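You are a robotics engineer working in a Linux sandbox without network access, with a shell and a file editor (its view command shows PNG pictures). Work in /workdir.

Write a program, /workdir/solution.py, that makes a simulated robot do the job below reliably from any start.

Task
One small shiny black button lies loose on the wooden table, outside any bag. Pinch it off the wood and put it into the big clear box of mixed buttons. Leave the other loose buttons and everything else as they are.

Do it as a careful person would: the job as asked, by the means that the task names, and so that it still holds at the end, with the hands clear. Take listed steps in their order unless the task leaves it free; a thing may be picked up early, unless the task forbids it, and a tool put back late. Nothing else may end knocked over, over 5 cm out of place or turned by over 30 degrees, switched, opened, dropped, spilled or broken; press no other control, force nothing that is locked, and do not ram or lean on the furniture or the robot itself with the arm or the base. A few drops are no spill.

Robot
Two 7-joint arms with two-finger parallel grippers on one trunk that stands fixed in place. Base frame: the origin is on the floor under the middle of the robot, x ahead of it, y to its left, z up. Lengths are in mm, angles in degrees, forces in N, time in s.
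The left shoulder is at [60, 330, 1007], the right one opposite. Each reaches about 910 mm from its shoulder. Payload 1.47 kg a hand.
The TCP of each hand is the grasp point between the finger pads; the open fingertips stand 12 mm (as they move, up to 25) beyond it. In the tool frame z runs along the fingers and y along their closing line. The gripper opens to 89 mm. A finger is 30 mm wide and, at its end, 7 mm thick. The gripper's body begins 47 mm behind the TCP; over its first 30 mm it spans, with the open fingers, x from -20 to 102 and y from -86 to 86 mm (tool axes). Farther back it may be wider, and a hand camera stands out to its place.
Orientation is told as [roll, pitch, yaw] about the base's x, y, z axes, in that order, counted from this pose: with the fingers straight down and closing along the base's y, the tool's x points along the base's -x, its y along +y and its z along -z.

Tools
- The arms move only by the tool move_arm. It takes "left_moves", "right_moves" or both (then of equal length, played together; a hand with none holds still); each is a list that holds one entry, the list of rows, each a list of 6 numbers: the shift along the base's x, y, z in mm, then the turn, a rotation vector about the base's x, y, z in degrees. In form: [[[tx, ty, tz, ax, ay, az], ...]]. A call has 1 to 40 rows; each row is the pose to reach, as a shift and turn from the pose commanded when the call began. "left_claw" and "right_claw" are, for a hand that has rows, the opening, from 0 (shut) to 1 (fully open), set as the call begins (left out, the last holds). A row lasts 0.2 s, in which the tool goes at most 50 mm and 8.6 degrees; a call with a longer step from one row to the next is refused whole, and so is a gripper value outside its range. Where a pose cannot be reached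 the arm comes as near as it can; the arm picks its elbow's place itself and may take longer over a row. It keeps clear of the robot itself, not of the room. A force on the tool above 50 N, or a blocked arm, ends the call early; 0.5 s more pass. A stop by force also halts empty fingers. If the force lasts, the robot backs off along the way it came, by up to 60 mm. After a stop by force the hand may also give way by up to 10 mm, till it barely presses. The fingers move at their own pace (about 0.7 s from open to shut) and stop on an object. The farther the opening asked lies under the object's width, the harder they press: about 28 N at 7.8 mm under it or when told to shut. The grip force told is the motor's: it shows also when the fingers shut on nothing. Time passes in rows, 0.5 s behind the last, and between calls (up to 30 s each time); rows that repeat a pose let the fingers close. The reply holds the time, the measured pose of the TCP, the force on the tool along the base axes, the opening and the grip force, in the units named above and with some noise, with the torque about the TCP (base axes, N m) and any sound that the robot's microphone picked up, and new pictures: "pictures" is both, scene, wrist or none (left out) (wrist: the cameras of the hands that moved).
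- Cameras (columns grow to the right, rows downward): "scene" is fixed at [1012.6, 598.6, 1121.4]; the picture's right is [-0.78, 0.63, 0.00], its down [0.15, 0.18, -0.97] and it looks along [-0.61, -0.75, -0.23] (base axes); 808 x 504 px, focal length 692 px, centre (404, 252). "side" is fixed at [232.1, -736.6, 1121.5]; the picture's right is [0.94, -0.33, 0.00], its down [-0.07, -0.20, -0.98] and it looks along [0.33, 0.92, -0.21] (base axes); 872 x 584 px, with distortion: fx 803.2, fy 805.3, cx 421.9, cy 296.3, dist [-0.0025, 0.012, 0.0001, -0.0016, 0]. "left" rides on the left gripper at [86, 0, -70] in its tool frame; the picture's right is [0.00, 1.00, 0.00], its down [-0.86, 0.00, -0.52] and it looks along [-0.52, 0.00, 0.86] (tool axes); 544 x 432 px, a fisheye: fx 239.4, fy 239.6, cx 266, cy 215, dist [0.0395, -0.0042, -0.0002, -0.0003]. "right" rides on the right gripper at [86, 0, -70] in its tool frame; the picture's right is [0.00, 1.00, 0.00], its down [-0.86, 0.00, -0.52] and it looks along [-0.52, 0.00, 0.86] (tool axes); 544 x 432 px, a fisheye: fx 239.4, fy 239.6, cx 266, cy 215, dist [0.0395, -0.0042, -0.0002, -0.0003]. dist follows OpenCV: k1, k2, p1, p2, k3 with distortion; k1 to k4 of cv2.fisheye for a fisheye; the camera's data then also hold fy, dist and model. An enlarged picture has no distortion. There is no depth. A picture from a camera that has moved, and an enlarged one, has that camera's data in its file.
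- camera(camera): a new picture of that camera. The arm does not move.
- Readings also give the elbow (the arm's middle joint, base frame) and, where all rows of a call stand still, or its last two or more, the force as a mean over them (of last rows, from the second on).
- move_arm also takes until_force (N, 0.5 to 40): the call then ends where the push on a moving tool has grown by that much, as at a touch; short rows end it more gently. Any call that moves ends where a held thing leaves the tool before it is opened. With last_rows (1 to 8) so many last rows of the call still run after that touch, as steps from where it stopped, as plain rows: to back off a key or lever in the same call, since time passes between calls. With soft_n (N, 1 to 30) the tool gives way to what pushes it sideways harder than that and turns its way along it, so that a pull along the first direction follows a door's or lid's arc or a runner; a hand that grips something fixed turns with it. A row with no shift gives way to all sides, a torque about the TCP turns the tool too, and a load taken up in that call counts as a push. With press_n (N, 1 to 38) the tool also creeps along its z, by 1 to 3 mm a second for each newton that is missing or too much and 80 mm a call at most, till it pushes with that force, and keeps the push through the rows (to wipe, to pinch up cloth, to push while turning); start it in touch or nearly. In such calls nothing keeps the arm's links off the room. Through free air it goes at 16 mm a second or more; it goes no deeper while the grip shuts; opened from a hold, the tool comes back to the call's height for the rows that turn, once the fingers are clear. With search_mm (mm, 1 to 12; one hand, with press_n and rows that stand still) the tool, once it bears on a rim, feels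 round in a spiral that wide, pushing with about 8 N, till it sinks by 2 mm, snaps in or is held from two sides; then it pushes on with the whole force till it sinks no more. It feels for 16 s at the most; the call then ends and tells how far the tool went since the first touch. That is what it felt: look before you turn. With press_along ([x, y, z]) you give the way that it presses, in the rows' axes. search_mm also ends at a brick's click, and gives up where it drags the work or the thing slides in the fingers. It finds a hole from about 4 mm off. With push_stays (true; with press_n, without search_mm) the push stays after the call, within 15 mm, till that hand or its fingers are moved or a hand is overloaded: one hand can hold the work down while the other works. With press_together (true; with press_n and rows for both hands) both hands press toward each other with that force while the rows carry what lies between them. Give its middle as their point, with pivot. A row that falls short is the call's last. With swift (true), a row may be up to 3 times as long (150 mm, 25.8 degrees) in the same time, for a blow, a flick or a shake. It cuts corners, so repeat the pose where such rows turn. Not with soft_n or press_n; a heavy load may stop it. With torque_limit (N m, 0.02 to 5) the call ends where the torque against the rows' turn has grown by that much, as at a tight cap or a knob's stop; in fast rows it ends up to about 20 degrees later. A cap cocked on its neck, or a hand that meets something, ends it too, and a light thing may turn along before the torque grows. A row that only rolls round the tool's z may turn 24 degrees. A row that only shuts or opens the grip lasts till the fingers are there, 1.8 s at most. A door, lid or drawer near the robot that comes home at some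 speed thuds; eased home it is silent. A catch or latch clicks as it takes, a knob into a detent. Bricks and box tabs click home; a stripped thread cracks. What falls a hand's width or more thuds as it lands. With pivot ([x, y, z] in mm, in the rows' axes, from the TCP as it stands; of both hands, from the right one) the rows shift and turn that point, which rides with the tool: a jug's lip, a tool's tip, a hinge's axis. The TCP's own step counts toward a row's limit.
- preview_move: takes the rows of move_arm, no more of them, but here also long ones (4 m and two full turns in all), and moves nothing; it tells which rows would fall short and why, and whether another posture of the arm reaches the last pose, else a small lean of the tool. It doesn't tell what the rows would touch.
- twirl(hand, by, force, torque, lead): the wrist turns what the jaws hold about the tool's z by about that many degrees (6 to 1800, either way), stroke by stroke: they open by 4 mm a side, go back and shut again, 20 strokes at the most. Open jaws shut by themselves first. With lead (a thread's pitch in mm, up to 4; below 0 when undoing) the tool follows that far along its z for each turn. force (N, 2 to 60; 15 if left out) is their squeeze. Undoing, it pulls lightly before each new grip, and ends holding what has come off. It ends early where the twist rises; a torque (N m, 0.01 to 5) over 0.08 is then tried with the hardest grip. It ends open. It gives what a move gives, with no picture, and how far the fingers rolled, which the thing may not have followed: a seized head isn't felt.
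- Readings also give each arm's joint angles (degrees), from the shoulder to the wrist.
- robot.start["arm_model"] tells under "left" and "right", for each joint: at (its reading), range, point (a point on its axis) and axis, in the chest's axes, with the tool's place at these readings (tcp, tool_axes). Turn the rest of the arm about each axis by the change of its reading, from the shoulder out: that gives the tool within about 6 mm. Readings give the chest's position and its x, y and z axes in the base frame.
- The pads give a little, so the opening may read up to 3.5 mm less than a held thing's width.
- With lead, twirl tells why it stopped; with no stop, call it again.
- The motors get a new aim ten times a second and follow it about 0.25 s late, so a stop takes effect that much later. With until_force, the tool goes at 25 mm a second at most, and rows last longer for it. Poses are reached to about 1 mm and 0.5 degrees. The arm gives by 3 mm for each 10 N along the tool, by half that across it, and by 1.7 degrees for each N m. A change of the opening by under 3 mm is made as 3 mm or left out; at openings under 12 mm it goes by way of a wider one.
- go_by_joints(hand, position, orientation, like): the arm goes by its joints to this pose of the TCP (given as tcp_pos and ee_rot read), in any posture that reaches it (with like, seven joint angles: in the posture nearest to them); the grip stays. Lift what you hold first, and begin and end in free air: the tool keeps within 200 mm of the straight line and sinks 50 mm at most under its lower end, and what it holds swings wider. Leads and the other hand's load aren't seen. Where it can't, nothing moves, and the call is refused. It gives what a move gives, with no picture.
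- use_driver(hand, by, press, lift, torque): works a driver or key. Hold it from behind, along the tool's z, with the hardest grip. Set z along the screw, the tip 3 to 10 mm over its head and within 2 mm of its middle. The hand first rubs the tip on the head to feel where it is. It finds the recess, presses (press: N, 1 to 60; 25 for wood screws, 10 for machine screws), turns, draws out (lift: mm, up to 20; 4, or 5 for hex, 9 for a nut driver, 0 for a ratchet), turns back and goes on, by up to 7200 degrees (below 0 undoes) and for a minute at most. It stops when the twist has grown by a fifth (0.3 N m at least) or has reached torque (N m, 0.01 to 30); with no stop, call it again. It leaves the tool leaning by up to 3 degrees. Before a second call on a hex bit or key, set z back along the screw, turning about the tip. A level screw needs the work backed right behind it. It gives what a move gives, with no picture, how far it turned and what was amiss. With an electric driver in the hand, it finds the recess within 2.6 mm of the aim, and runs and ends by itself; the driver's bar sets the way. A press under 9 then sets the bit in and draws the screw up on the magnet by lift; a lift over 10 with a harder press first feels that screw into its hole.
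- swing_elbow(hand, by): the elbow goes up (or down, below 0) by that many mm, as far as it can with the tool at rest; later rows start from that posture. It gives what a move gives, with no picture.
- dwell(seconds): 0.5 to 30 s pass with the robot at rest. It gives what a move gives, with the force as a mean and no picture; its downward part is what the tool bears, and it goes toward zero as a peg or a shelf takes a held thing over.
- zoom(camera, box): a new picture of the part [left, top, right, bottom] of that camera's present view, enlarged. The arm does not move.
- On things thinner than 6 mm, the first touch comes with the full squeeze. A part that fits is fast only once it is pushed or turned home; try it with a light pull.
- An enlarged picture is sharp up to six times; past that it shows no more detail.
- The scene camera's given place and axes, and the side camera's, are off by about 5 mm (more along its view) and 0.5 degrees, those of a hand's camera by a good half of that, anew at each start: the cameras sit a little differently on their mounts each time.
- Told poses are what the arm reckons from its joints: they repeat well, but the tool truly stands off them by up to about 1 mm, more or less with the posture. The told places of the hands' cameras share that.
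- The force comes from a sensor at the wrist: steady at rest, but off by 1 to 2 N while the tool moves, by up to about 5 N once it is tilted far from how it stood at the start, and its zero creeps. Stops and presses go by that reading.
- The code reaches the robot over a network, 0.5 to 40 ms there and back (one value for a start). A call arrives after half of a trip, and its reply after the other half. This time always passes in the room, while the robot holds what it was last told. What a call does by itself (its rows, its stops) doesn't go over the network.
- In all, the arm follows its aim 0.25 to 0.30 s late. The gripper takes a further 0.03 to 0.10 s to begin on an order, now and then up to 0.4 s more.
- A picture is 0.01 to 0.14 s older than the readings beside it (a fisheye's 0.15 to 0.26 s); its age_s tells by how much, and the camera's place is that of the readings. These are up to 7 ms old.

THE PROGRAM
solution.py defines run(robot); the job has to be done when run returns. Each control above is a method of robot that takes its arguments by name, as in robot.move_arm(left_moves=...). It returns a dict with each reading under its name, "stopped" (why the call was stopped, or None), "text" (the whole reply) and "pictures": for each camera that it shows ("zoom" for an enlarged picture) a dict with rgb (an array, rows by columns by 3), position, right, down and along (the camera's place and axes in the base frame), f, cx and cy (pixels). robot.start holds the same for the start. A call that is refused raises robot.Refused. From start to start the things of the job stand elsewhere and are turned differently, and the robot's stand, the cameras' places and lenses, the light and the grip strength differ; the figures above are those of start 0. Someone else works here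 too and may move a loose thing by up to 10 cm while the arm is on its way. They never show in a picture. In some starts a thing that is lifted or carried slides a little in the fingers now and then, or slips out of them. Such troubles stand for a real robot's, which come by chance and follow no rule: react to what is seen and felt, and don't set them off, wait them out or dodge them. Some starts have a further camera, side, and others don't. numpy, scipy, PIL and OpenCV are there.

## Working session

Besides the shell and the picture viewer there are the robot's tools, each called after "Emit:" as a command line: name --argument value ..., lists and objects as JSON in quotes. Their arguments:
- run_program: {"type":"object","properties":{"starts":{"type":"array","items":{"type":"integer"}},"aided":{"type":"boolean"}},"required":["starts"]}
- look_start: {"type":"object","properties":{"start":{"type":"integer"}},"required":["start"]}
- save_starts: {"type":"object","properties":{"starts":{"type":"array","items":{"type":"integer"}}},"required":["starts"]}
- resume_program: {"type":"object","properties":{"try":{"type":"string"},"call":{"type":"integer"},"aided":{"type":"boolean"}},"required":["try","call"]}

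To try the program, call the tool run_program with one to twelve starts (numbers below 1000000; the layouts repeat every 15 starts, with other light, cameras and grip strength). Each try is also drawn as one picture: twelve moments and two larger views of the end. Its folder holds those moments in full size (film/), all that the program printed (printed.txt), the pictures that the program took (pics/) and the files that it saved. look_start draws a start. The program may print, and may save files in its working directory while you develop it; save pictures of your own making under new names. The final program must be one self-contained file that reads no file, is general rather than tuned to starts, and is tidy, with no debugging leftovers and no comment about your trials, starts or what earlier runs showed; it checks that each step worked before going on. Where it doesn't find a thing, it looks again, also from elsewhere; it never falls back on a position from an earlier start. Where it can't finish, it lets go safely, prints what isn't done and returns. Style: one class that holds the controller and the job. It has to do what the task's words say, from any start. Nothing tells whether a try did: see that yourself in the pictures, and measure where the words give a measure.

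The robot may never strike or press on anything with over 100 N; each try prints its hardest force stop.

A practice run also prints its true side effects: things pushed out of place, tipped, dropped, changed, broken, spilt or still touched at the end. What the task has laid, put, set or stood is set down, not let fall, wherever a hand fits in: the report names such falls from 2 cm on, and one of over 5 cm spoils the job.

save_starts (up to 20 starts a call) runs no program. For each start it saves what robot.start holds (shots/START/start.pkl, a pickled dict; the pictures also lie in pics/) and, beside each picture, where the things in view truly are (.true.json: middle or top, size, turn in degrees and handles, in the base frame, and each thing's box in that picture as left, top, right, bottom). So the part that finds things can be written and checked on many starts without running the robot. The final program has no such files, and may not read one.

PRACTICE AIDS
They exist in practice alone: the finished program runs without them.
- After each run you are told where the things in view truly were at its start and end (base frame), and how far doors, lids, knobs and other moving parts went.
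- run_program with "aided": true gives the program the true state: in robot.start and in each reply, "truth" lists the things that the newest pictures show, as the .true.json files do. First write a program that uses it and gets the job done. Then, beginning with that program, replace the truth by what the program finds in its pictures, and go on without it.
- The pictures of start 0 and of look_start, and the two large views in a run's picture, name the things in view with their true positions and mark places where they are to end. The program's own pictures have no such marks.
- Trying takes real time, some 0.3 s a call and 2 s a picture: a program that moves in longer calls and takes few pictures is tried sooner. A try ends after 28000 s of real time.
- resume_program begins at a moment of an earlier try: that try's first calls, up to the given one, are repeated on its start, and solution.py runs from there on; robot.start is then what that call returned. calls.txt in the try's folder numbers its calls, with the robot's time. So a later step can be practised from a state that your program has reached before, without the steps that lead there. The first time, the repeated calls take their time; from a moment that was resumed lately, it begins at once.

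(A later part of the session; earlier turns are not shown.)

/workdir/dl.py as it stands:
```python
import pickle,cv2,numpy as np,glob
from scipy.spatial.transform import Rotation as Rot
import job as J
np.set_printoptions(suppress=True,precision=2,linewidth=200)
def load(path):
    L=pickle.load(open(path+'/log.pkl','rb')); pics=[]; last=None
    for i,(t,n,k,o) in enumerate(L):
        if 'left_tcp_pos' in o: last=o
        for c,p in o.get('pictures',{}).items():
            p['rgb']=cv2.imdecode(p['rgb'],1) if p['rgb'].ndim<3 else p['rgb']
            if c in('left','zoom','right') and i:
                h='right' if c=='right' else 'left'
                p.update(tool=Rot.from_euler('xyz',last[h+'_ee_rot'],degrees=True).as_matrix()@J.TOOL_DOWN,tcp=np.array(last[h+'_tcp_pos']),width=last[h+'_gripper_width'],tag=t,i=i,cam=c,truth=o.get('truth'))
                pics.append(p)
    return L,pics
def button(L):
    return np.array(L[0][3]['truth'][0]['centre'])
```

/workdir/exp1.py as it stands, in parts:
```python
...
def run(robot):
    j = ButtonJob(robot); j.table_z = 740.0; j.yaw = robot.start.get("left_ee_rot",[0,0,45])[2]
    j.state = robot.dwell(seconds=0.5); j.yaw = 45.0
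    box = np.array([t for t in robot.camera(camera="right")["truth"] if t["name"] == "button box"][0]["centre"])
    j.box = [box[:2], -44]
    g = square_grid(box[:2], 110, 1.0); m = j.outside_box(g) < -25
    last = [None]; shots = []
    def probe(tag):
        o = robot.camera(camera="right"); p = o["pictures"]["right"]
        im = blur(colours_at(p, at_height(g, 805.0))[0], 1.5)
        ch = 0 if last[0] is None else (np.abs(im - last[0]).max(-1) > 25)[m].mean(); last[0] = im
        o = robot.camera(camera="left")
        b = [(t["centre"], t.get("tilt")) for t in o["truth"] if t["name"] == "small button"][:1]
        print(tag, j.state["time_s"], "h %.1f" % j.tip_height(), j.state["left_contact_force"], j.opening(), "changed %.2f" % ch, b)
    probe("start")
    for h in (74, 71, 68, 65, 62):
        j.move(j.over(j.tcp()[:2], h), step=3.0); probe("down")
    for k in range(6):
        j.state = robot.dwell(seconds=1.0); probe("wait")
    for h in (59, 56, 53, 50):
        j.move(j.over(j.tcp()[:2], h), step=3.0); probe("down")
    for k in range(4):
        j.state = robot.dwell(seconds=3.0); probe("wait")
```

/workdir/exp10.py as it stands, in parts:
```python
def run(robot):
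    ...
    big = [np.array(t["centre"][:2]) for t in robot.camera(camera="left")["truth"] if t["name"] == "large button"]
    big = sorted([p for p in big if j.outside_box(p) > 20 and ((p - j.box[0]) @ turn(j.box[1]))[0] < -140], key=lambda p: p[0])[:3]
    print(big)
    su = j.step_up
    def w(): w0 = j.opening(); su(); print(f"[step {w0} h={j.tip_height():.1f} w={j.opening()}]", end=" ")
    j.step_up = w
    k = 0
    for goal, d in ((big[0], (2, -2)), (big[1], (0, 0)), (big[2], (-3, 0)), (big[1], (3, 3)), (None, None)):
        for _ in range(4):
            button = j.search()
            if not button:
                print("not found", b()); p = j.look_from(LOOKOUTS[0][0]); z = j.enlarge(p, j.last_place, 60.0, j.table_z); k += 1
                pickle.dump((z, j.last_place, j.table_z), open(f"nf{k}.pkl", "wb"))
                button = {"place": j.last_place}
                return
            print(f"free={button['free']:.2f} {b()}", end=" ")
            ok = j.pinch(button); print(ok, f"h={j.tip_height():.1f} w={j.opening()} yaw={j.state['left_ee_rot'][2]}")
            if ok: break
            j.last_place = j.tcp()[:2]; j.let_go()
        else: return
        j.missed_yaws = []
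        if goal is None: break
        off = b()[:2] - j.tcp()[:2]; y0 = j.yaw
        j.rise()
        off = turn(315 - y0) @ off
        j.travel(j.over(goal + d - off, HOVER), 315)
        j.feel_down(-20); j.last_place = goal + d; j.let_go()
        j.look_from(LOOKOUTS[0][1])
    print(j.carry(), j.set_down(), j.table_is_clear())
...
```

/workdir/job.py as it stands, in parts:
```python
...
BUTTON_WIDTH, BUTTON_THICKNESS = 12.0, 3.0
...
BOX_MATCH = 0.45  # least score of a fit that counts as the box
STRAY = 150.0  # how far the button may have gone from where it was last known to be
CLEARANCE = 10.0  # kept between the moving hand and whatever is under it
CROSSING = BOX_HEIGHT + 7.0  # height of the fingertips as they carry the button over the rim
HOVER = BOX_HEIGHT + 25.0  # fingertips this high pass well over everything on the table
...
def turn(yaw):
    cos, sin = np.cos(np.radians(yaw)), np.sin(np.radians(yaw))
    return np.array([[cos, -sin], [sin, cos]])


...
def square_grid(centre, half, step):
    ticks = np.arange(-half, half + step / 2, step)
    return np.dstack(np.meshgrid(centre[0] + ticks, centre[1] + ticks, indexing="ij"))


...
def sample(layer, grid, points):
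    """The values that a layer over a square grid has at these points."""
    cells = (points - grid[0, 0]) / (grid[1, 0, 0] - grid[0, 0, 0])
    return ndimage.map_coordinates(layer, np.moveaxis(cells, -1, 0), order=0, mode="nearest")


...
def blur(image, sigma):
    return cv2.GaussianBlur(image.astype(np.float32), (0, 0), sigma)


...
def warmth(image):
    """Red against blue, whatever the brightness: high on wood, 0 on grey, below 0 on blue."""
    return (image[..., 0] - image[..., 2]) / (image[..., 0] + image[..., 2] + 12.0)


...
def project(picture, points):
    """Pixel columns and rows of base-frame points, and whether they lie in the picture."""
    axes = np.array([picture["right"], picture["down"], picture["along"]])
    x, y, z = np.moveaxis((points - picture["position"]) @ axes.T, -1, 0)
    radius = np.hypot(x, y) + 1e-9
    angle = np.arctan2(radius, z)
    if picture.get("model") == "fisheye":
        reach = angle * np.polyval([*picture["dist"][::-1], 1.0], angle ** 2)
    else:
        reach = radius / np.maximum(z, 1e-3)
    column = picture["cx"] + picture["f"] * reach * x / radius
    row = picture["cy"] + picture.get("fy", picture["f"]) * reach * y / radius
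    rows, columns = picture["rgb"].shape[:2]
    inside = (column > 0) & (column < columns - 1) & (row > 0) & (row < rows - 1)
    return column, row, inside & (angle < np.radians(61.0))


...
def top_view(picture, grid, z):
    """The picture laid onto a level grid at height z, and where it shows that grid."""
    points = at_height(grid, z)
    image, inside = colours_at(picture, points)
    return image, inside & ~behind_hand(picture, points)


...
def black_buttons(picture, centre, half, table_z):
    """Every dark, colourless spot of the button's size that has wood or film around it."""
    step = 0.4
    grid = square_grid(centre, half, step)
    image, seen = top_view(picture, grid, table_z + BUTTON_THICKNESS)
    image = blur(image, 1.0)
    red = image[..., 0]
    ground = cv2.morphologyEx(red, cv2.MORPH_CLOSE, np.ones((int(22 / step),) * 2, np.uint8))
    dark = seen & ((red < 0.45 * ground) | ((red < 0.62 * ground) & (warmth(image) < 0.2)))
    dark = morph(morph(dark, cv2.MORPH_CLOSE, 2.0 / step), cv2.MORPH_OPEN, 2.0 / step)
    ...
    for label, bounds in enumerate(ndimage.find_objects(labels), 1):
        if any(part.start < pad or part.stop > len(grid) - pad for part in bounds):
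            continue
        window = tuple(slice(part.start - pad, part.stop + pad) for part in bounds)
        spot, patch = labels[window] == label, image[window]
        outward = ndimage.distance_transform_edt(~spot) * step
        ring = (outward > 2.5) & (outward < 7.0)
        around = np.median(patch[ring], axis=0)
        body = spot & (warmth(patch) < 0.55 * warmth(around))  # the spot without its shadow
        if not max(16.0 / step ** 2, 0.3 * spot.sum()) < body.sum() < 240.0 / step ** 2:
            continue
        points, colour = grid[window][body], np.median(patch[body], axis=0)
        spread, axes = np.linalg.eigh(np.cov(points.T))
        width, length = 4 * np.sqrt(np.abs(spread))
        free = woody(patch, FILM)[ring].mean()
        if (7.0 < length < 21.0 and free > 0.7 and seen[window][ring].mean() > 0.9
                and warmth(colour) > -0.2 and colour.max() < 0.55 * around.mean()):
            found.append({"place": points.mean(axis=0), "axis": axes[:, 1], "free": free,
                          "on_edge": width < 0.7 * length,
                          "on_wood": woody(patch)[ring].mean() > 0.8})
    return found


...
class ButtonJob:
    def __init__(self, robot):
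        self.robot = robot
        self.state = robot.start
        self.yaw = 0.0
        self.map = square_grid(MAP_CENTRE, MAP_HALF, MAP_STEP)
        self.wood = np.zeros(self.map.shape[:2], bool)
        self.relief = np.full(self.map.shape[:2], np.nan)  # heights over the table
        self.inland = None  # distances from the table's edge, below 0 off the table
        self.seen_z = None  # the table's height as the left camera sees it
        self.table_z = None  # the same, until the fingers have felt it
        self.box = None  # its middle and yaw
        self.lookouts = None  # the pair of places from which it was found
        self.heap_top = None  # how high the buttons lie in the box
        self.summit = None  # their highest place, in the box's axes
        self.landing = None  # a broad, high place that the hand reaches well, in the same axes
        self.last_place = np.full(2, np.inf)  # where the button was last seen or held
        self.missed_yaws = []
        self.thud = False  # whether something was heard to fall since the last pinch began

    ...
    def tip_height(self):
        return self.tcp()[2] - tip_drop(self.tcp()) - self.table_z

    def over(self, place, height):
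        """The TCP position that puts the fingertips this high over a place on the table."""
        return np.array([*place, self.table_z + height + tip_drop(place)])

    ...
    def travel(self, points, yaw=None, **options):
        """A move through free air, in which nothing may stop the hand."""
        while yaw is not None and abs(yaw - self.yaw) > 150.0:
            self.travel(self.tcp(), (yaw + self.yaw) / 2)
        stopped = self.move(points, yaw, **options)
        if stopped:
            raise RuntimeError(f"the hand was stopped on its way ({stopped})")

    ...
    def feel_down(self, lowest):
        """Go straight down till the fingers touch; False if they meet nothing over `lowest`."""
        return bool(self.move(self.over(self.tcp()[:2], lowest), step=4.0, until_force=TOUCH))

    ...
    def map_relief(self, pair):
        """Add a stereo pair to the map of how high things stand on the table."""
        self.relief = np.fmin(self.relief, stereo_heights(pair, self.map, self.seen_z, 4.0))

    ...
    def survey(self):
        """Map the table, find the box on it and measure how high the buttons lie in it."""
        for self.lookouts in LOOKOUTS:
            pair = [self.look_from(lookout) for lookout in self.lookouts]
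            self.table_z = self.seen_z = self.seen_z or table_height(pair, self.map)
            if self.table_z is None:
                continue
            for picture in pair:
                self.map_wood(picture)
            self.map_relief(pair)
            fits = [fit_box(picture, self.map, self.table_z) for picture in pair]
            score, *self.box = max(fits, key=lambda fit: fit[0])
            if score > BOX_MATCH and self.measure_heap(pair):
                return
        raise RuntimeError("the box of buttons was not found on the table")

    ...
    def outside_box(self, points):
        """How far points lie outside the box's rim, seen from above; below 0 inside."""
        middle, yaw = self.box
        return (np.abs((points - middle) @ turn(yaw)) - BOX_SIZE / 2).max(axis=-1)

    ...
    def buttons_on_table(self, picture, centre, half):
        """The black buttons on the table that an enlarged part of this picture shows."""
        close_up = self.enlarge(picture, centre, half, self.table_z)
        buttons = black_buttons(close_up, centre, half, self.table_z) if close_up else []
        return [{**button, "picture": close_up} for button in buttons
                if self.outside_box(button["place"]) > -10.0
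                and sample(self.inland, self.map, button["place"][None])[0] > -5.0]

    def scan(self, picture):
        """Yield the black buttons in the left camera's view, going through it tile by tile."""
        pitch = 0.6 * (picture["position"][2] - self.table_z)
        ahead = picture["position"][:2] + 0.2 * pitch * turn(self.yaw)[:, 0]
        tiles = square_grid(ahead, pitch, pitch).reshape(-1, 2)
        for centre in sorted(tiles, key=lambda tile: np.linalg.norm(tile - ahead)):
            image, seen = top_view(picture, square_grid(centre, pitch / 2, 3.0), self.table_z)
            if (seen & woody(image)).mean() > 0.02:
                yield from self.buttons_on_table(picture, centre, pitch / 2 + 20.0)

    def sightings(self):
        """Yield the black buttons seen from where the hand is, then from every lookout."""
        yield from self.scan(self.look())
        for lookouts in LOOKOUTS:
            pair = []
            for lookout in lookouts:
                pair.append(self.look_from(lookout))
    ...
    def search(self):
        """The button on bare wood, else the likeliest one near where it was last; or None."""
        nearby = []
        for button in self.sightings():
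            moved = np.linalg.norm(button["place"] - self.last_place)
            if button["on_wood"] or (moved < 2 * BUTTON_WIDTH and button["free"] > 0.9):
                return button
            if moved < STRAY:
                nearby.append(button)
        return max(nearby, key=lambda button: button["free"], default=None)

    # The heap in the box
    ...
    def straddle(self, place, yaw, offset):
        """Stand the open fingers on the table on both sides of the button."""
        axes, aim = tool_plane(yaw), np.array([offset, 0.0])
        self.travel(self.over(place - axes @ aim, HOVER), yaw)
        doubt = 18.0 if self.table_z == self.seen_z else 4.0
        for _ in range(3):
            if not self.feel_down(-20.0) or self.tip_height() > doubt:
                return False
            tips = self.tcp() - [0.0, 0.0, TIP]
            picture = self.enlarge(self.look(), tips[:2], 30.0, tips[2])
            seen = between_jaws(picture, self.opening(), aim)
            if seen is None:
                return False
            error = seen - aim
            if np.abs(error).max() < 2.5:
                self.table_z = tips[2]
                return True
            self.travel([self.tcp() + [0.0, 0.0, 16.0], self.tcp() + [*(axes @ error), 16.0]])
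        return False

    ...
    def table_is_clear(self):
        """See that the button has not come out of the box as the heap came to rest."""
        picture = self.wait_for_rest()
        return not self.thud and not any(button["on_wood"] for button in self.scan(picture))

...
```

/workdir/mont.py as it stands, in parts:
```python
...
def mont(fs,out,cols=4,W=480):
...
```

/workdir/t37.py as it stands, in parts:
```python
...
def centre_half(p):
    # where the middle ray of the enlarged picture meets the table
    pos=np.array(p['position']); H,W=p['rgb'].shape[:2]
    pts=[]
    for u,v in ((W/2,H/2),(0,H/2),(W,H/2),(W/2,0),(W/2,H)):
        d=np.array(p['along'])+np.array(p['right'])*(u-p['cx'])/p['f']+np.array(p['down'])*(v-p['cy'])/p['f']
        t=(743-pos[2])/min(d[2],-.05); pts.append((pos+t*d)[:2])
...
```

View /workdir/v/m.png

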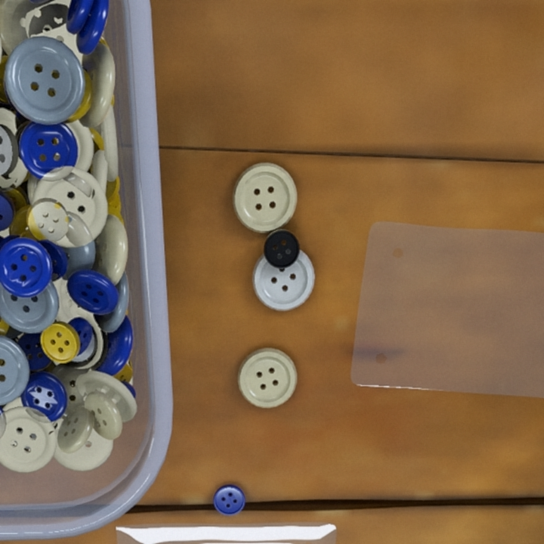

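```bash
cd /workdir; python3 - <<'E'
s=open('job.py').read()
s=s.replace("warmth(patch) < 0.55 * warmth(around))","warmth(patch) < max(0.55 * warmth(around), 0.12))").replace("free > 0.7 and seen","free > -1 and seen")
open('job_try.py','w').write(s)
E
cat > t52.py <<'E'
from dl import *
import job_try as N, sys, pickle
from t37 import centre_half
from multiprocessing import Pool
def darkest(pic, place, half, z):
    im,seen=N.top_view(pic,N.square_grid(place,half+6,1.0),z)
    g=N.blur(im.max(axis=-1),2.0)[6:-6,6:-6]
    return g.min() if seen.all() else np.nan
def one(r):
    try: L,P=load(r)
    except Exception: return []
    out=[]
    box=[t for t in L[0][3]['truth'] if t['name']=='button box']
    S=[p for p in P if p['cam']=='left' and 'survey' in p['tag']][:2]
    if not box or len(S)<2: return []
    box=np.array(box[0]['centre'][:2]); b0=button(L)
    for p in P:
        if p['cam']!='zoom' or 'buttons_on_table' not in p['tag']: continue
        b=[t for t in (p['truth'] or []) if t['name']=='small button' and t['size'][0]==12]
        b=b[0] if b else None
        c,h=centre_half(p)
        for x in N.black_buttons(p,c,h,740.):
            o=(np.abs((x['place']-box)@J.turn(-44))-J.BOX_SIZE/2).max()
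            if o<-10: continue
            true=bool(b and np.linalg.norm(x['place']-b['centre'][:2])<12 and b['centre'][2]<760)
            out.append(dict(r=r[5:],i=p['i'],true=true,moved=np.linalg.norm(x['place']-b0[:2]),free=x['free'],wood=x['on_wood'],out=o,loc=(x['place']-box)@J.turn(-44),
               now=darkest(p,x['place'],3,743.),then=[darkest(s,x['place'],10,743.) for s in S],place=x['place']))
    return out
if __name__=='__main__':
    cv2.setNumThreads(1)
    R=sum(Pool(2).map(one,sorted(glob.glob('runs/02[0-9]*')+glob.glob('runs/03[0-4]*')+glob.glob('runs/01[3-9]*'))),[])
    pickle.dump(R,open('cmp.pkl','wb')); print(len(R))
E
time python3 t52.py; python3 - <<'E'
import pickle,numpy as np
np.set_printoptions(suppress=True,precision=0)
R=pickle.load(open('/workdir/cmp.pkl','rb'))
for x in R: x['q']=np.nanmin(x['then'])/x['now'] if np.isfinite(x['then']).any() else np.nan
T=[x for x in R if x['true'] and x['moved']>25]; F=[x for x in R if not x['true']]
print(len(T),len(F))
print('true q',np.sort([x['q']*10 for x in T])[:40])
print('false',[(round(f,1),sum(x['free']>f for x in F)) for f in (0,.2,.3,.4,.5,.6,.7)])
for x in sorted(F,key=lambda x:-np.nan_to_num(x['q']))[:30]: print(x['r'],x['i'],round(x['q'],1),round(x['free'],2),x['wood'],x['loc'],round(x['now']),np.array(x['then']))
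E
```

```text
880
319 412
true q [16. 17. 17. 17. 18. 18. 18. 18. 19. 19. 19. 19. 19. 19. 19. 19. 19. 19.
 20. 20. 20. 20. 20. 20. 20. 20. 20. 20. 20. 21. 21. 21. 21. 21. 21. 21.
 21. 21. 21. 21.]
false [(0, np.int64(183)), (0.2, np.int64(19)), (0.3, np.int64(12)), (0.4, np.int64(6)), (0.5, np.int64(4)), (0.6, np.int64(2)), (0.7, np.int64(0))]
015_start4 450 9.9 0.0 False [-525. -101.] 16 [ nan 162.]
023_start4 50 9.7 0.0 False [-525. -101.] 17 [ nan 161.]
015_start4 45 9.6 0.0 False [-525. -101.] 17 [ nan 162.]
015_start4 549 9.1 0.0 False [-524. -101.] 18 [ nan 162.]
016_start4 27 9.0 0.0 False [-525. -101.] 18 [ nan 165.]
016_start4 23 9.0 0.0 False [-525. -101.] 18 [ nan 165.]
015_start4 647 9.0 0.0 False [-526. -101.] 18 [ nan 162.]
017_start4 28 8.8 0.0 False [-525. -100.] 19 [ nan 165.]
015_start4 248 8.8 0.0 False [-525. -101.] 18 [ nan 162.]
017_start4 23 8.7 0.0 False [-525. -101.] 19 [ nan 165.]
015_start4 445 8.7 0.0 False [-525. -101.] 19 [ nan 162.]
015_start4 49 8.6 0.0 False [-525. -101.] 19 [ nan 162.]
015_start4 546 8.6 0.0 False [-524. -101.] 19 [ nan 162.]
026_start4 96 8.6 0.0 False [-525. -102.] 19 [ nan 162.]
015_start4 252 8.6 0.0 False [-526. -101.] 19 [ nan 162.]
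015_start4 845 8.5 0.0 False [-525. -101.] 19 [ nan 162.]
015_start4 644 8.3 0.0 False [-525. -100.] 19 [ nan 162.]
026_start4 92 8.2 0.0 False [-525. -102.] 20 [ nan 162.]
015_start4 350 8.2 0.0 False [-524. -100.] 20 [ nan 162.]
015_start4 1040 8.0 0.0 False [-525. -100.] 20 [ nan 162.]
015_start4 347 7.8 0.0 False [-524. -101.] 21 [ nan 162.]
028_start43 135 4.5 0.0 False [-500. -108.] 27 [ nan 123.]
023_start30 91 4.4 0.0 False [-449. -111.] 22 [nan 98.]
034_start53 306 3.9 0.0 False [-335. -111.] 19 [71. 83.]
034_start53 603 3.8 0.0 False [-333.  -93.] 18 [70. 82.]
026_start30 120 3.8 0.0 False [-449. -112.] 25 [nan 98.]
034_start53 706 3.6 0.0 False [-332.  -93.] 19 [71. 82.]
034_start53 1412 3.6 0.0 False [-335.  -97.] 19 [70. 80.]
034_start53 401 3.5 0.0 False [-334.  -90.] 20 [70. 82.]
034_start53 903 3.5 0.0 False [-336.  -99.] 20 [70. 80.]
real	1m27.960s
user	1m55.983s
sys	0m17.477s
```

```bash
cd /workdir; python3 - <<'E'
import pickle,numpy as np
np.set_printoptions(suppress=True,precision=0)
R=pickle.load(open('/workdir/cmp.pkl','rb'))
for x in R: x['q']=np.nanmin(x['then'])/x['now'] if np.isfinite(x['then']).any() else np.nan
T=[x for x in R if x['true'] and x['moved']>25]; F=[x for x in R if not x['true'] and x['loc'][1]>-62]
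print('nan true',sum(np.isnan(x['q']) for x in T), 'false on table',len(F))
for x in sorted(F,key=lambda x:-np.nan_to_num(x['q']))[:12]: print(x['r'],x['i'],round(x['q'],1),round(x['free'],2),x['wood'],x['loc'],round(x['now']),np.array(x['then']))
print()
for x in sorted(F,key=lambda x:-x['free'])[:14]: print(x['r'],x['i'],round(x['q'],1),round(x['free'],2),x['wood'],x['loc'],round(x['now']),np.array(x['then']))
print()
for x in sorted(T,key=lambda x:x['free'])[:8]: print(x['r'],x['i'],round(x['q'],1),round(x['free'],2),x['wood'],x['loc'],round(x['now']),np.array(x['then']))
import job_try as N
z,p,tz=pickle.load(open('runs/037_start55/nf1.pkl','rb'))
print(N.black_buttons(z,p,60,740.))
E
```

```text
nan true 0 false on table 181
015_start4 434 3.3 0.22 False [-216.  -59.] 24 [97. 78.]
015_start4 437 3.3 0.23 False [-216.  -58.] 24 [97. 78.]
013_start11 17 3.2 0.36 False [-382.  -56.] 34 [107. 129.]
034_start56 82 3.1 0.43 False [-369.  -61.] 53 [166. 173.]
034_start53 1412 2.6 0.36 False [-282.  -61.] 30 [84. 78.]
034_start53 805 2.4 0.34 False [-277.  -59.] 32 [84. 77.]
034_start53 400 2.4 0.38 False [-277.  -58.] 32 [85. 78.]
034_start53 1205 2.3 0.34 False [-284.  -61.] 33 [84. 78.]
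027_start35 146 1.6 0.28 False [140.  82.] 68 [128. 107.]
027_start35 303 1.5 0.28 False [140.  82.] 71 [129. 107.]
023_start35 64 1.5 0.29 False [140.  82.] 68 [117. 102.]
015_start4 932 1.4 0.0 False [-12. 202.] 120 [163. 172.]

028_start47 102 1.0 0.58 False [159. -36.] 38 [39. 90.]
028_start47 100 0.9 0.57 False [160. -36.] 43 [39. 90.]
015_start36 12 0.9 0.46 False [-11. 168.] 71 [68. 60.]
034_start56 82 3.1 0.43 False [-369.  -61.] 53 [166. 173.]
034_start53 400 2.4 0.38 False [-277.  -58.] 32 [85. 78.]
028_start51 106 0.9 0.36 False [124. 115.] 86 [ 76. 120.]
013_start11 17 3.2 0.36 False [-382.  -56.] 34 [107. 129.]
034_start53 1412 2.6 0.36 False [-282.  -61.] 30 [84. 78.]
034_start53 1205 2.3 0.34 False [-284.  -61.] 33 [84. 78.]
034_start53 805 2.4 0.34 False [-277.  -59.] 32 [84. 77.]
013_start18 45 0.8 0.29 False [ -9. 177.] 96 [80. 82.]
023_start35 64 1.5 0.29 False [140.  82.] 68 [117. 102.]
027_start35 146 1.6 0.28 False [140.  82.] 68 [128. 107.]
027_start35 303 1.5 0.28 False [140.  82.] 71 [129. 107.]

034_start53 1267 2.6 0.69 False [-166.    2.] 33 [86. 90.]
034_start53 827 3.0 0.69 False [-166.    0.] 28 [85. 88.]
034_start53 912 3.6 0.7 False [-166.    1.] 23 [85. 89.]
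034_start53 725 2.6 0.7 False [-165.    1.] 32 [84. 88.]
034_start53 922 2.8 0.7 False [-166.    1.] 31 [85. 89.]
034_start53 1171 2.3 0.71 False [-166.    1.] 37 [85. 89.]
034_start53 1013 3.7 0.71 False [-166.    1.] 23 [85. 89.]
034_start53 715 3.5 0.71 False [-165.    1.] 24 [84. 87.]
[{'place': array([619., 123.]), 'axis': array([1., 1.]), 'free': np.float64(0.46726190476190477), 'on_edge': np.False_, 'on_wood': np.False_}]
```

```bash
cd /workdir; python3 - <<'E'
s=open('job.py').read()
def rep(a,b):
    global s
    assert s.count(a)==1,a
    s=s.replace(a,b)
rep("warmth(patch) < 0.55 * warmth(around))  # the spot without its shadow","warmth(patch) < max(0.55 * warmth(around), 0.12))  # without its shadow")
rep("free > 0.7 and seen[window]","free > 0.35 and seen[window]")
rep('''    """Every dark, colourless spot of the button's size that has wood or film around it."""''',
    '''    """Every dark, colourless spot of the button's size that has some wood or film around it."""''')
rep('''STRAY = 150.0  # how far the button may have gone from where it was last known to be
''','''FREE = 0.7  # a button lies free if wood or film makes up this part of the ground around it
''')
rep('''        self.lookouts = None  # the pair of places from which it was found
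''','''        self.lookouts = None  # the pair of places from which it was found
        self.first_pictures = []  # how the table looked before anything was touched
''')
rep('''            self.map_relief(pair)
            fits =''','''            self.map_relief(pair)
            self.first_pictures += pair
            fits =''')
rep('''        return [{**button, "picture": close_up} for button in buttons
                if self.outside_box(button["place"]) > -10.0
                and sample(self.inland, self.map, button["place"][None])[0] > -5.0]
''','''        return [{**button, "picture": close_up} for button in buttons
                if self.outside_box(button["place"]) > -10.0
                and sample(self.inland, self.map, button["place"][None])[0]
                > (-5.0 if button["free"] > FREE else 10.0)]

    def is_new(self, button):
        """Whether the first pictures show nothing as dark where this button lies now."""
        grid = square_grid(button["place"], 12.0, 1.0)
        views = [top_view(picture, grid, self.seen_z)
                 for picture in [button["picture"], *self.first_pictures]]
        darkest = [blur(image.max(axis=-1), 2.0)[seen].min() for image, seen in views
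                   if seen.mean() > 0.8]
        return len(darkest) > 1 and min(darkest[1:]) > 1.5 * darkest[0]

    def is_loose(self, button):
        """Whether this is surely the loose button, and not one in a bag."""
        moved = np.linalg.norm(button["place"] - self.last_place)
        return button["on_wood"] or (button["free"] > FREE
                                     and (moved < 3 * BUTTON_WIDTH or self.is_new(button)))
''')
rep('''        """The button on bare wood, else the likeliest one near where it was last; or None."""
        nearby = []
        for button in self.sightings():
            moved = np.linalg.norm(button["place"] - self.last_place)
            if button["on_wood"] or (moved < 2 * BUTTON_WIDTH and button["free"] > 0.9):
                return button
            if moved < STRAY:
                nearby.append(button)
        return max(nearby, key=lambda button: button["free"], default=None)
''','''        """The loose button, else the likeliest one that has come to lie among things; or None."""
        newcomers = []
        for button in self.sightings():
            if self.is_loose(button):
                return button
            if self.is_new(button):
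                newcomers.append(button)
        return max(newcomers, key=lambda button: button["free"], default=None)
''')
rep('''        return not self.thud and not any(button["on_wood"] for button in self.scan(picture))''',
    '''        return not self.thud and not any(map(self.is_loose, self.scan(picture)))''')
rep('''        doubt = 18.0 if self.table_z == self.seen_z else 4.0
        for _ in range(3):
            if not self.feel_down(-20.0) or self.tip_height() > doubt:
''','''        felt = self.table_z != self.seen_z
        for _ in range(3):
            if not self.feel_down(-20.0) or self.tip_height() > (5.0 if felt else 18.0):
''')
rep('''                self.table_z = tips[2]
''','''                self.table_z = min(self.table_z, tips[2]) if felt else tips[2]
''')
open('job.py','w').write(s)
e=open('exp10.py').read()
e=e.replace("        j.travel(j.over(goal + d - off, HOVER), 315)\n","        j.travel(j.over(goal + d - off, HOVER), 45 if k % 2 else 135); k += 1\n").replace("turn(315 - y0)","turn((45 if k % 2 else 135) - y0)")
e=e.replace("range(4)","range(6)")
open('exp10.py','w').write(e)
E
sed -i 's/45 if k % 2 else 135/315/g' exp10.py; cat job.py exp10.py > solution.py; awk 'length>100' job.py
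```

```text
(no output)
```

Emit:
run_program --starts '[55,58,59]' --aided true

```text
start 55: the program ran to its end; ended at 371 s after 459 calls; force stops 0; side effects: button white was pushed out of place; picture: runs/038_start55/film.png
truly, at the start (base frame, mm): small button middle [428.0, 274.0, 741.0], turned 79.0 degrees; button box middle [722.0, 0.0, 779.0], turned -44.0 degrees; large button middle [608.0, 114.0, 742.0], turned 52.0 degrees
truly, at the end (base frame, mm): small button middle [633.0, 149.0, 746.0], turned -49.0 degrees; button box middle [722.0, 0.0, 779.0], turned -44.0 degrees; large button middle [634.0, 141.0, 750.0], turned -42.0 degrees; large button middle [658.0, 160.0, 742.0], turned -29.0 degrees; large button middle [610.0, 112.0, 742.0], turned 53.0 degrees; small button middle [692.0, 179.0, 741.0], turned 79.0 degrees; zip bag middle [581.0, 195.0, 740.0]; zip bag middle [720.0, 204.0, 741.0]; large button middle [778.0, 110.0, 742.0], turned 110.0 degrees; zip bag middle [776.0, 194.0, 743.0]; bag of large cream buttons middle [822.0, 154.0, 753.0], turned -45.0 degrees; zip bag middle [752.0, 262.0, 740.0]; zip bag middle [752.0, 279.0, 741.0]; bag of blue buttons middle [839.0, 187.0, 746.0], turned -45.0 degrees; bag of small white buttons middle [848.0, 230.0, 753.0], turned -45.0 degrees; bag of small yellow buttons middle [878.0, 109.0, 752.0], turned -45.0 degrees
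[array([608., 114.]), array([625., 142.]), array([652., 157.])]
free=1.00 [428. 274. 741.] True h=-0.1 w=12.1 yaw=45.0
free=0.72 [611. 113. 745.] [step 20.3 h=3.6 w=14.4] True h=3.5 w=12.1 yaw=-50.2
free=0.63 [626. 143. 745.] True h=3.2 w=12.1 yaw=-15.1
free=0.71 [650. 159. 745.] [step 20.9 h=3.5 w=15.7] True h=3.5 w=12.1 yaw=-44.9
free=0.64 [628. 145. 745.] False h=19.7 w=23.6 yaw=-55.1
not found [633. 149. 746.]

start 58: the program ran to its end; ended at 302 s after 266 calls; force stops 0; side effects: none; picture: runs/038_start58/film.png
truly, at the start (base frame, mm): small button middle [401.0, 169.0, 741.0], turned -130.0 degrees; button box middle [687.0, -106.0, 779.0], turned -44.0 degrees; baseball cap middle [542.0, 281.0, 768.0]; zip bag middle [546.0, 89.0, 740.0]; large button middle [590.0, 36.0, 742.0], turned 12.0 degrees; large button middle [573.0, 8.0, 742.0], turned 52.0 degrees; large button middle [616.0, 52.0, 742.0], turned -28.0 degrees; small button middle [656.0, 73.0, 741.0], turned 79.0 degrees; zip bag middle [685.0, 98.0, 741.0]; zip bag middle [716.0, 174.0, 741.0]; zip bag middle [716.0, 156.0, 740.0]
truly, at the end (base frame, mm): small button middle [650.0, -101.0, 793.0], turned 178.0 degrees; button box middle [687.0, -106.0, 779.0], turned -44.0 degrees; baseball cap middle [542.0, 281.0, 768.0]; zip bag middle [546.0, 89.0, 740.0]; large button middle [595.0, 37.0, 742.0], turned 14.0 degrees; large button middle [613.0, 47.0, 742.0], turned -28.0 degrees; large button middle [578.0, 11.0, 742.0], turned 52.0 degrees; small button middle [656.0, 73.0, 741.0], turned 79.0 degrees; zip bag middle [685.0, 98.0, 741.0]; zip bag middle [716.0, 174.0, 741.0]; zip bag middle [716.0, 156.0, 740.0]; zip bag middle [741.0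, 89.0, 743.0]; zip bag middle [748.0, 200.0, 742.0]; bag of a few white buttons middle [767.0, 250.0, 743.0], turned -45.0 degrees; large button middle [743.0, 4.0, 742.0], turned 110.0 degrees; bag of large cream buttons middle [787.0, 48.0, 753.0], turned -45.0 degrees
[array([573.,   8.]), array([590.,  36.]), array([616.,  52.])]
free=1.00 [401. 169. 741.] True h=0.0 w=12.0 yaw=45.3
free=0.92 [576.   7. 745.] True h=3.8 w=12.0 yaw=-59.8
free=0.68 [591.  36. 745.] True h=3.9 w=12.0 yaw=-60.1
free=1.00 [613.  51. 745.] True h=3.7 w=12.0 yaw=-50.1
free=0.86 [593.  40. 745.] True h=3.6 w=12.0 yaw=-45.0
True True True

start 59: the program crashed; ended at 42 s after 33 calls; force stops 0; side effects: button black was dropped, not set down; small button was let fall 9 cm into its place; picture: runs/038_start59/film.png
truly, at the start (base frame, mm): small button middle [421.0, 186.0, 741.0], turned -65.0 degrees; button box middle [722.0, -71.0, 779.0], turned -44.0 degrees; baseball cap middle [578.0, 316.0, 768.0]; zip bag middle [581.0, 124.0, 740.0]; large button middle [625.0, 71.0, 742.0], turned 12.0 degrees; large button middle [652.0, 87.0, 742.0], turned -28.0 degrees; large button middle [608.0, 43.0, 742.0], turned 52.0 degrees; small button middle [692.0, 108.0, 741.0], turned 79.0 degrees; zip bag middle [720.0, 133.0, 741.0]; zip bag middle [752.0, 209.0, 741.0]; zip bag middle [752.0, 191.0, 740.0]; zip bag middle [784.0, 235.0, 742.0]; bag of a few white buttons middle [803.0, 285.0, 743.0], turned -45.0 degrees; zip bag middle [776.0, 124.0, 743.0]
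truly, at the end (base frame, mm): small button middle [486.0, 127.0, 742.0], turned -15.0 degrees; button box middle [722.0, -71.0, 779.0], turned -44.0 degrees; zip bag middle [581.0, 124.0, 740.0]; large button middle [608.0, 43.0, 742.0], turned 52.0 degrees; large button middle [625.0, 71.0, 742.0], turned 12.0 degrees; large button middle [652.0, 87.0, 742.0], turned -28.0 degrees; baseball cap middle [578.0, 316.0, 768.0]; small button middle [692.0, 108.0, 741.0], turned 79.0 degrees; zip bag middle [720.0, 133.0, 741.0]; zip bag middle [752.0, 191.0, 740.0]; zip bag middle [752.0, 209.0, 741.0]; zip bag middle [776.0, 124.0, 743.0]; large button middle [778.0, 39.0, 742.0], turned 110.0 degrees; zip bag middle [784.0, 235.0, 742.0]; bag of large cream buttons middle [822.0, 83.0, 753.0], turned -45.0 degrees; bag of blue buttons middle [839.0, 117.0, 746.0], turned -45.0 degrees
[array([608.,  43.]), array([625.,  71.]), array([652.,  87.])]
free=1.00 [421. 186. 741.] True h=0.3 w=12.0 yaw=44.8
Traceback (most recent call last):
  File "solution.py", line 816, in run
    j.travel(j.over(goal + d - off, HOVER), 315); k += 1
    ~~~~~~~~^^^^^^^^^^^^^^^^^^^^^^^^^^^^^^^^^^^^
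  File "solution.py", line 373, in travel
    raise RuntimeError(f"the hand was stopped on its way ({stopped})")
RuntimeError: the hand was stopped on its way (stopped in row 8 (left hand): the held thing left the tool; the commanded pose is now the measured one)
```

```bash
cd /workdir; ls runs | tail -4; diff job_v6.py job.py; cp job.py job_v7.py; cat job.py devwrap.py > solution.py; python3 -m pyflakes job.py 2>&1 | head
```

```text
037_start55
038_start55
038_start58
038_start59
44c44
< STRAY = 150.0  # how far the button may have gone from where it was last known to be
---
> FREE = 0.7  # a button lies free if wood or film makes up this part of the ground around it
217c217
<     """Every dark, colourless spot of the button's size that has wood or film around it."""
---
>     """Every dark, colourless spot of the button's size that has some wood or film around it."""
236c236
<         body = spot & (warmth(patch) < 0.55 * warmth(around))  # the spot without its shadow
---
>         body = spot & (warmth(patch) < max(0.55 * warmth(around), 0.12))  # without its shadow
243c243
<         if (7.0 < length < 21.0 and free > 0.7 and seen[window][ring].mean() > 0.9
---
>         if (7.0 < length < 21.0 and free > 0.35 and seen[window][ring].mean() > 0.9
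310a311
>         self.first_pictures = []  # how the table looked before anything was touched
467a469
>             self.first_pictures += pair
506c508,524
<                 and sample(self.inland, self.map, button["place"][None])[0] > -5.0]
---
>                 and sample(self.inland, self.map, button["place"][None])[0]
>                 > (-5.0 if button["free"] > FREE else 10.0)]
> 
>     def is_new(self, button):
>         """Whether the first pictures show nothing as dark where this button lies now."""
>         grid = square_grid(button["place"], 12.0, 1.0)
>         views = [top_view(picture, grid, self.seen_z)
>                  for picture in [button["picture"], *self.first_pictures]]
>         darkest = [blur(image.max(axis=-1), 2.0)[seen].min() for image, seen in views
>                    if seen.mean() > 0.8]
>         return len(darkest) > 1 and min(darkest[1:]) > 1.5 * darkest[0]
> 
>     def is_loose(self, button):
>         """Whether this is surely the loose button, and not one in a bag."""
>         moved = np.linalg.norm(button["place"] - self.last_place)
>         return button["on_wood"] or (button["free"] > FREE
>                                      and (moved < 3 * BUTTON_WIDTH or self.is_new(button)))
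530,531c548,549
<         """The button on bare wood, else the likeliest one near where it was last; or None."""
<         nearby = []
---
>         """The loose button, else the likeliest one that has come to lie among things; or None."""
>         newcomers = []
533,534c551
<             moved = np.linalg.norm(button["place"] - self.last_place)
<             if button["on_wood"] or (moved < 2 * BUTTON_WIDTH and button["free"] > 0.9):
---
>             if self.is_loose(button):
536,538c553,555
<             if moved < STRAY:
<                 nearby.append(button)
<         return max(nearby, key=lambda button: button["free"], default=None)
---
>             if self.is_new(button):
>                 newcomers.append(button)
>         return max(newcomers, key=lambda button: button["free"], default=None)
613c630
<         doubt = 18.0 if self.table_z == self.seen_z else 4.0
---
>         felt = self.table_z != self.seen_z
615c632
<             if not self.feel_down(-20.0) or self.tip_height() > doubt:
---
>             if not self.feel_down(-20.0) or self.tip_height() > (5.0 if felt else 18.0):
624c641
<                 self.table_z = tips[2]
---
>                 self.table_z = min(self.table_z, tips[2]) if felt else tips[2]
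628a646,657
>     def squeeze(self):
>         """Shut the fingers while they bear lightly on what is under them."""
>         self.stay(press_n=TOUCH)
>         self.stay(4, opening=0.0, press_n=TOUCH)
> 
>     def step_up(self):
>         """Stand the fingertips on a larger button that the black one lies on."""
>         self.stay(4, opening=OPENING)
>         self.move(self.over(self.tcp()[:2], 2 * BUTTON_THICKNESS))
>         self.stay(4, opening=BUTTON_WIDTH + 3.0)
>         self.feel_down(0.0)
> 
642,643c671,674
<             self.stay(press_n=TOUCH)
<             self.stay(4, opening=0.0, press_n=TOUCH)
---
>             self.squeeze()
>             if self.opening() > BUTTON_WIDTH + 6.0:
>                 self.step_up()
>                 self.squeeze()
704c735
<         return not self.thud and not any(button["on_wood"] for button in self.scan(picture))
---
>         return not self.thud and not any(map(self.is_loose, self.scan(picture)))
python3.13: No module named pyflakes
```

Emit:
run_program --starts '[53,54,35,64,65,66,67,68]' --aided true

```text
start 53: the program ran to its end; ended at 155 s after 151 calls; force stops 0; side effects: none; picture: runs/039_start53/film.png
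truly, at the start (base frame, mm): small button middle [450.0, 275.0, 741.0], turned -94.0 degrees; button box middle [722.0, 0.0, 779.0], turned -44.0 degrees; baseball cap middle [577.0, 387.0, 768.0]; large button middle [608.0, 114.0, 742.0], turned 52.0 degrees; large button middle [625.0, 142.0, 742.0], turned 12.0 degrees; zip bag middle [581.0, 195.0, 740.0]; large button middle [652.0, 158.0, 742.0], turned -28.0 degrees
truly, at the end (base frame, mm): button box middle [722.0, 0.0, 779.0], turned -44.0 degrees
The button slipped out over the box and is nowhere on the table.
Done: the black button is in the box.
top=70 ....! .top=61 pinch:ok carry:NO(h=70 w=0.0 out=-73 heap=61.0) .| z 48>47>47 moved 2+1

start 54: the program ran to its end; ended at 201 s after 172 calls; force stops 0; side effects: none; picture: runs/039_start54/film.png
truly, at the start (base frame, mm): small button middle [421.0, 159.0, 741.0], turned 60.0 degrees; button box middle [722.0, -71.0, 779.0], turned -44.0 degrees; baseball cap middle [578.0, 316.0, 768.0]; zip bag middle [581.0, 124.0, 740.0]; large button middle [625.0, 71.0, 742.0], turned 12.0 degrees; large button middle [608.0, 43.0, 742.0], turned 52.0 degrees; large button middle [652.0, 87.0, 742.0], turned -28.0 degrees
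truly, at the end (base frame, mm): small button middle [696.0, -100.0, 790.0], turned 167.0 degrees; button box middle [722.0, -71.0, 779.0], turned -44.0 degrees
The button slipped out over the box and is nowhere on the table.
Done: the black button is in the box.
top=68 .....! .top=61 pinch:ok carry:NO(h=70 w=0.0 out=-68 heap=61.0) ...| z 61>59>50 moved 2+9

start 35: the program ran to its end; ended at 153 s after 159 calls; force stops 0; side effects: none; picture: runs/039_start35/film.png
truly, at the start (base frame, mm): small button middle [415.0, 275.0, 741.0], turned 134.0 degrees; button box middle [722.0, 0.0, 779.0], turned -44.0 degrees; baseball cap middle [577.0, 387.0, 768.0]; zip bag middle [581.0, 195.0, 740.0]; large button middle [625.0, 142.0, 742.0], turned 12.0 degrees; large button middle [652.0, 158.0, 742.0], turned -28.0 degrees; zip bag middle [752.0, 280.0, 741.0]; small button middle [692.0, 179.0, 741.0], turned 79.0 degrees; large button middle [608.0, 114.0, 742.0], turned 52.0 degrees; zip bag middle [720.0, 204.0, 741.0]; zip bag middle [752.0, 262.0, 740.0]; zip bag middle [783.0, 306.0, 742.0]; bag of a few white buttons middle [802.0, 356.0, 743.0], turned -45.0 degrees; zip bag middle [776.0, 195.0, 743.0]
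truly, at the end (base frame, mm): small button middle [722.0, 156.0, 746.0], turned -151.0 degrees; button box middle [722.0, 0.0, 779.0], turned -44.0 degrees
Not done: the black button is not in the box, since no loose black button was found on the table.
top=71 ......! .top=64 pinch:ok carry:NO(h=84 w=0.0 out=23 heap=64.0) | z 6>6>6 moved 56+0

start 64: the program ran to its end; ended at 155 s after 93 calls; force stops 0; side effects: none; picture: runs/039_start64/film.png
truly, at the start (base frame, mm): small button middle [474.0, 209.0, 741.0], turned -42.0 degrees; button box middle [722.0, -71.0, 779.0], turned -44.0 degrees; baseball cap middle [578.0, 316.0, 768.0]; zip bag middle [581.0, 124.0, 740.0]; large button middle [625.0, 71.0, 742.0], turned 12.0 degrees; large button middle [608.0, 43.0, 742.0], turned 52.0 degrees; large button middle [652.0, 87.0, 742.0], turned -28.0 degrees; small button middle [692.0, 108.0, 741.0], turned 79.0 degrees; zip bag middle [720.0, 133.0, 741.0]
truly, at the end (base frame, mm): small button middle [672.0, 15.0, 794.0], turned 158.0 degrees; button box middle [722.0, -71.0, 779.0], turned -44.0 degrees
Done: the black button is in the box.
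top=73 .....! .top=65 pinch:ok carry:ok set_down:ok(65) ..table_is_clear:ok | z 72>56>54 moved 16+50

start 65: the program ran to its end; ended at 162 s after 90 calls; force stops 0; side effects: none; picture: runs/039_start65/film.png
truly, at the start (base frame, mm): small button middle [415.0, 275.0, 741.0], turned 134.0 degrees; button box middle [722.0, 0.0, 779.0], turned -44.0 degrees; baseball cap middle [578.0, 387.0, 768.0]; zip bag middle [581.0, 195.0, 740.0]; large button middle [625.0, 142.0, 742.0], turned 12.0 degrees; large button middle [652.0, 157.0, 742.0], turned -28.0 degrees; zip bag middle [752.0, 279.0, 741.0]; large button middle [608.0, 114.0, 742.0], turned 52.0 degrees; zip bag middle [720.0, 204.0, 741.0]; zip bag middle [752.0, 262.0, 740.0]; zip bag middle [784.0, 306.0, 742.0]
truly, at the end (base frame, mm): small button middle [714.0, 3.0, 803.0], turned 139.0 degrees; button box middle [722.0, 0.0, 779.0], turned -44.0 degrees
Done: the black button is in the box.
top=71 .....! ..top=63 pinch:ok carry:ok set_down:ok(63) ..table_is_clear:ok | z 70>63>63 moved 7+2

start 66: the program ran to its end; ended at 117 s after 85 calls; force stops 0; side effects: none; picture: runs/039_start66/film.png
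truly, at the start (base frame, mm): small button middle [641.0, 250.0, 741.0], turned 159.0 degrees; button box middle [687.0, -35.0, 779.0], turned -44.0 degrees; baseball cap middle [542.0, 352.0, 768.0]; large button middle [573.0, 79.0, 742.0], turned 52.0 degrees; large button middle [590.0, 106.0, 742.0], turned 12.0 degrees; zip bag middle [546.0, 159.0, 740.0]; large button middle [616.0, 122.0, 742.0], turned -28.0 degrees
truly, at the end (base frame, mm): small button middle [652.0, 9.0, 782.0], turned 141.0 degrees; button box middle [687.0, -35.0, 779.0], turned -44.0 degrees
Done: the black button is in the box.
top=69 .! .top=62 pinch:ok carry:ok set_down:ok(62) .table_is_clear:ok | z 66>42>42 moved 25+1

start 67: the program ran to its end; ended at 130 s after 83 calls; force stops 0; side effects: none; picture: runs/039_start67/film.png
truly, at the start (base frame, mm): small button middle [407.0, 207.0, 741.0], turned -171.0 degrees; button box middle [722.0, -70.0, 779.0], turned -44.0 degrees; baseball cap middle [577.0, 317.0, 768.0]; zip bag middle [581.0, 124.0, 740.0]; large button middle [625.0, 71.0, 742.0], turned 12.0 degrees; large button middle [608.0, 44.0, 742.0], turned 52.0 degrees; large button middle [652.0, 87.0, 742.0], turned -28.0 degrees; small button middle [692.0, 109.0, 741.0], turned 79.0 degrees
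truly, at the end (base frame, mm): small button middle [685.0, -33.0, 791.0], turned -167.0 degrees; button box middle [722.0, -70.0, 779.0], turned -44.0 degrees
Done: the black button is in the box.
top=68 ...! .top=64 pinch:ok carry:ok set_down:ok(64) .table_is_clear:ok | z 70>59>53 moved 13+8

start 68: the program ran to its end; ended at 120 s after 79 calls; force stops 0; side effects: none; picture: runs/039_start68/film.png
truly, at the start (base frame, mm): small button middle [450.0, 275.0, 741.0], turned -94.0 degrees; button box middle [722.0, 0.0, 779.0], turned -44.0 degrees; baseball cap middle [578.0, 387.0, 768.0]; zip bag middle [581.0, 195.0, 740.0]; large button middle [625.0, 142.0, 742.0], turned 12.0 degrees; large button middle [652.0, 157.0, 742.0], turned -28.0 degrees; large button middle [608.0, 114.0, 742.0], turned 52.0 degrees; small button middle [692.0, 179.0, 741.0], turned 79.0 degrees; zip bag middle [720.0, 204.0, 741.0]; zip bag middle [752.0, 279.0, 741.0]
truly, at the end (base frame, mm): small button middle [675.0, 5.0, 791.0], turned -79.0 degrees; button box middle [722.0, 0.0, 779.0], turned -44.0 degrees
Done: the black button is in the box.
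top=73 ..! .top=67 pinch:ok carry:ok set_down:ok(67) .table_is_clear:ok | z 72>51>51 moved 21+1
```

```bash
cd /workdir; cat > t53.py <<'E'
from dl import *; from mont import mont
import sys
L,P=load('runs/'+sys.argv[1]); b=np.array(eval(sys.argv[2]),float); ims=[]; i0=int(sys.argv[3])
for p in P:
    if p['cam']!='zoom' or p['i']<i0: continue
    g=J.square_grid(b[:2],35,.25); im,seen=J.top_view(p,g,b[2])
    if seen[100:180,100:180].all():
        f=J.black_buttons(p,b[:2],40,740.)
        tr=[(t['centre'],t['tilt']) for t in p['truth'] or [] if t['name']=='small button' and t['size'][0]==12][:1]
        print(p['i'],np.round(p['position']),tr,[(x['place'].round(),round(x['free'],2)) for x in f])
        im=np.clip(im*1.3,0,255).astype(np.uint8)[...,::-1].copy(); cv2.putText(im,str(p['i']),(3,20),0,.7,(0,255,255),2); ims.append(im)
mont(ims[:15],'v/m.png',5,280)
E
grep -n "carry" runs/039_start35/log.txt | cut -c1-200; python3 t53.py 039_start35 "[722,156,744]" 72
```

```text
94:74 w/carry/follow_box/look dwell  106.0  [414.0, 277.2, 765.7] 45.0 [-0.5, 0.1, 3.5] 11.9 28.2 
95:75 w/carry/follow_box/look camera  None       [([414.0, 277.0, 742.0], 2)]
98:76 w/carry move_arm 18 110.4 stopped in row 14 (left hand): the held thing left the tool; the commanded  [614.3, 110.7, 849.6] 45.0 [0.1, 0.3, -0.2] 0.0 22.4 
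99:   >> carry False h=84 w=0.0 out=23 heap=64.0
90 [ 589.   69. 1110.] [([722.0, 156.0, 746.0], 90)] []
93 [ 589.   69. 1111.] [([722.0, 156.0, 746.0], 90)] []
95 [ 589.   69. 1111.] [([722.0, 156.0, 746.0], 90)] []
99 [ 471.   88. 1112.] [([722.0, 156.0, 746.0], 90)] []
101 [ 471.   88. 1112.] [([722.0, 156.0, 746.0], 90)] []
103 [ 471.   88. 1112.] [([722.0, 156.0, 746.0], 90)] []
107 [ 639.  269. 1112.] [([722.0, 156.0, 746.0], 90)] []
109 [ 639.  269. 1112.] [([722.0, 156.0, 746.0], 90)] []
113 [ 639.  269. 1112.] [([722.0, 156.0, 746.0], 90)] []
120 [ 539.  328. 1111.] [([722.0, 156.0, 746.0], 90)] []
122 [ 539.  328. 1111.] [([722.0, 156.0, 746.0], 90)] []
124 [ 539.  328. 1111.] [([722.0, 156.0, 746.0], 90)] []
130 [ 401.  215. 1111.] [([722.0, 156.0, 746.0], 90)] []
132 [ 401.  215. 1111.] [([722.0, 156.0, 746.0], 90)] []
139 [ 401.   94. 1110.] [([722.0, 156.0, 746.0], 90)] []
145 [ 536.  -15. 1110.] [([722.0, 156.0, 746.0], 90)] []
148 [ 536.  -15. 1111.] [([722.0, 156.0, 746.0], 90)] []
```

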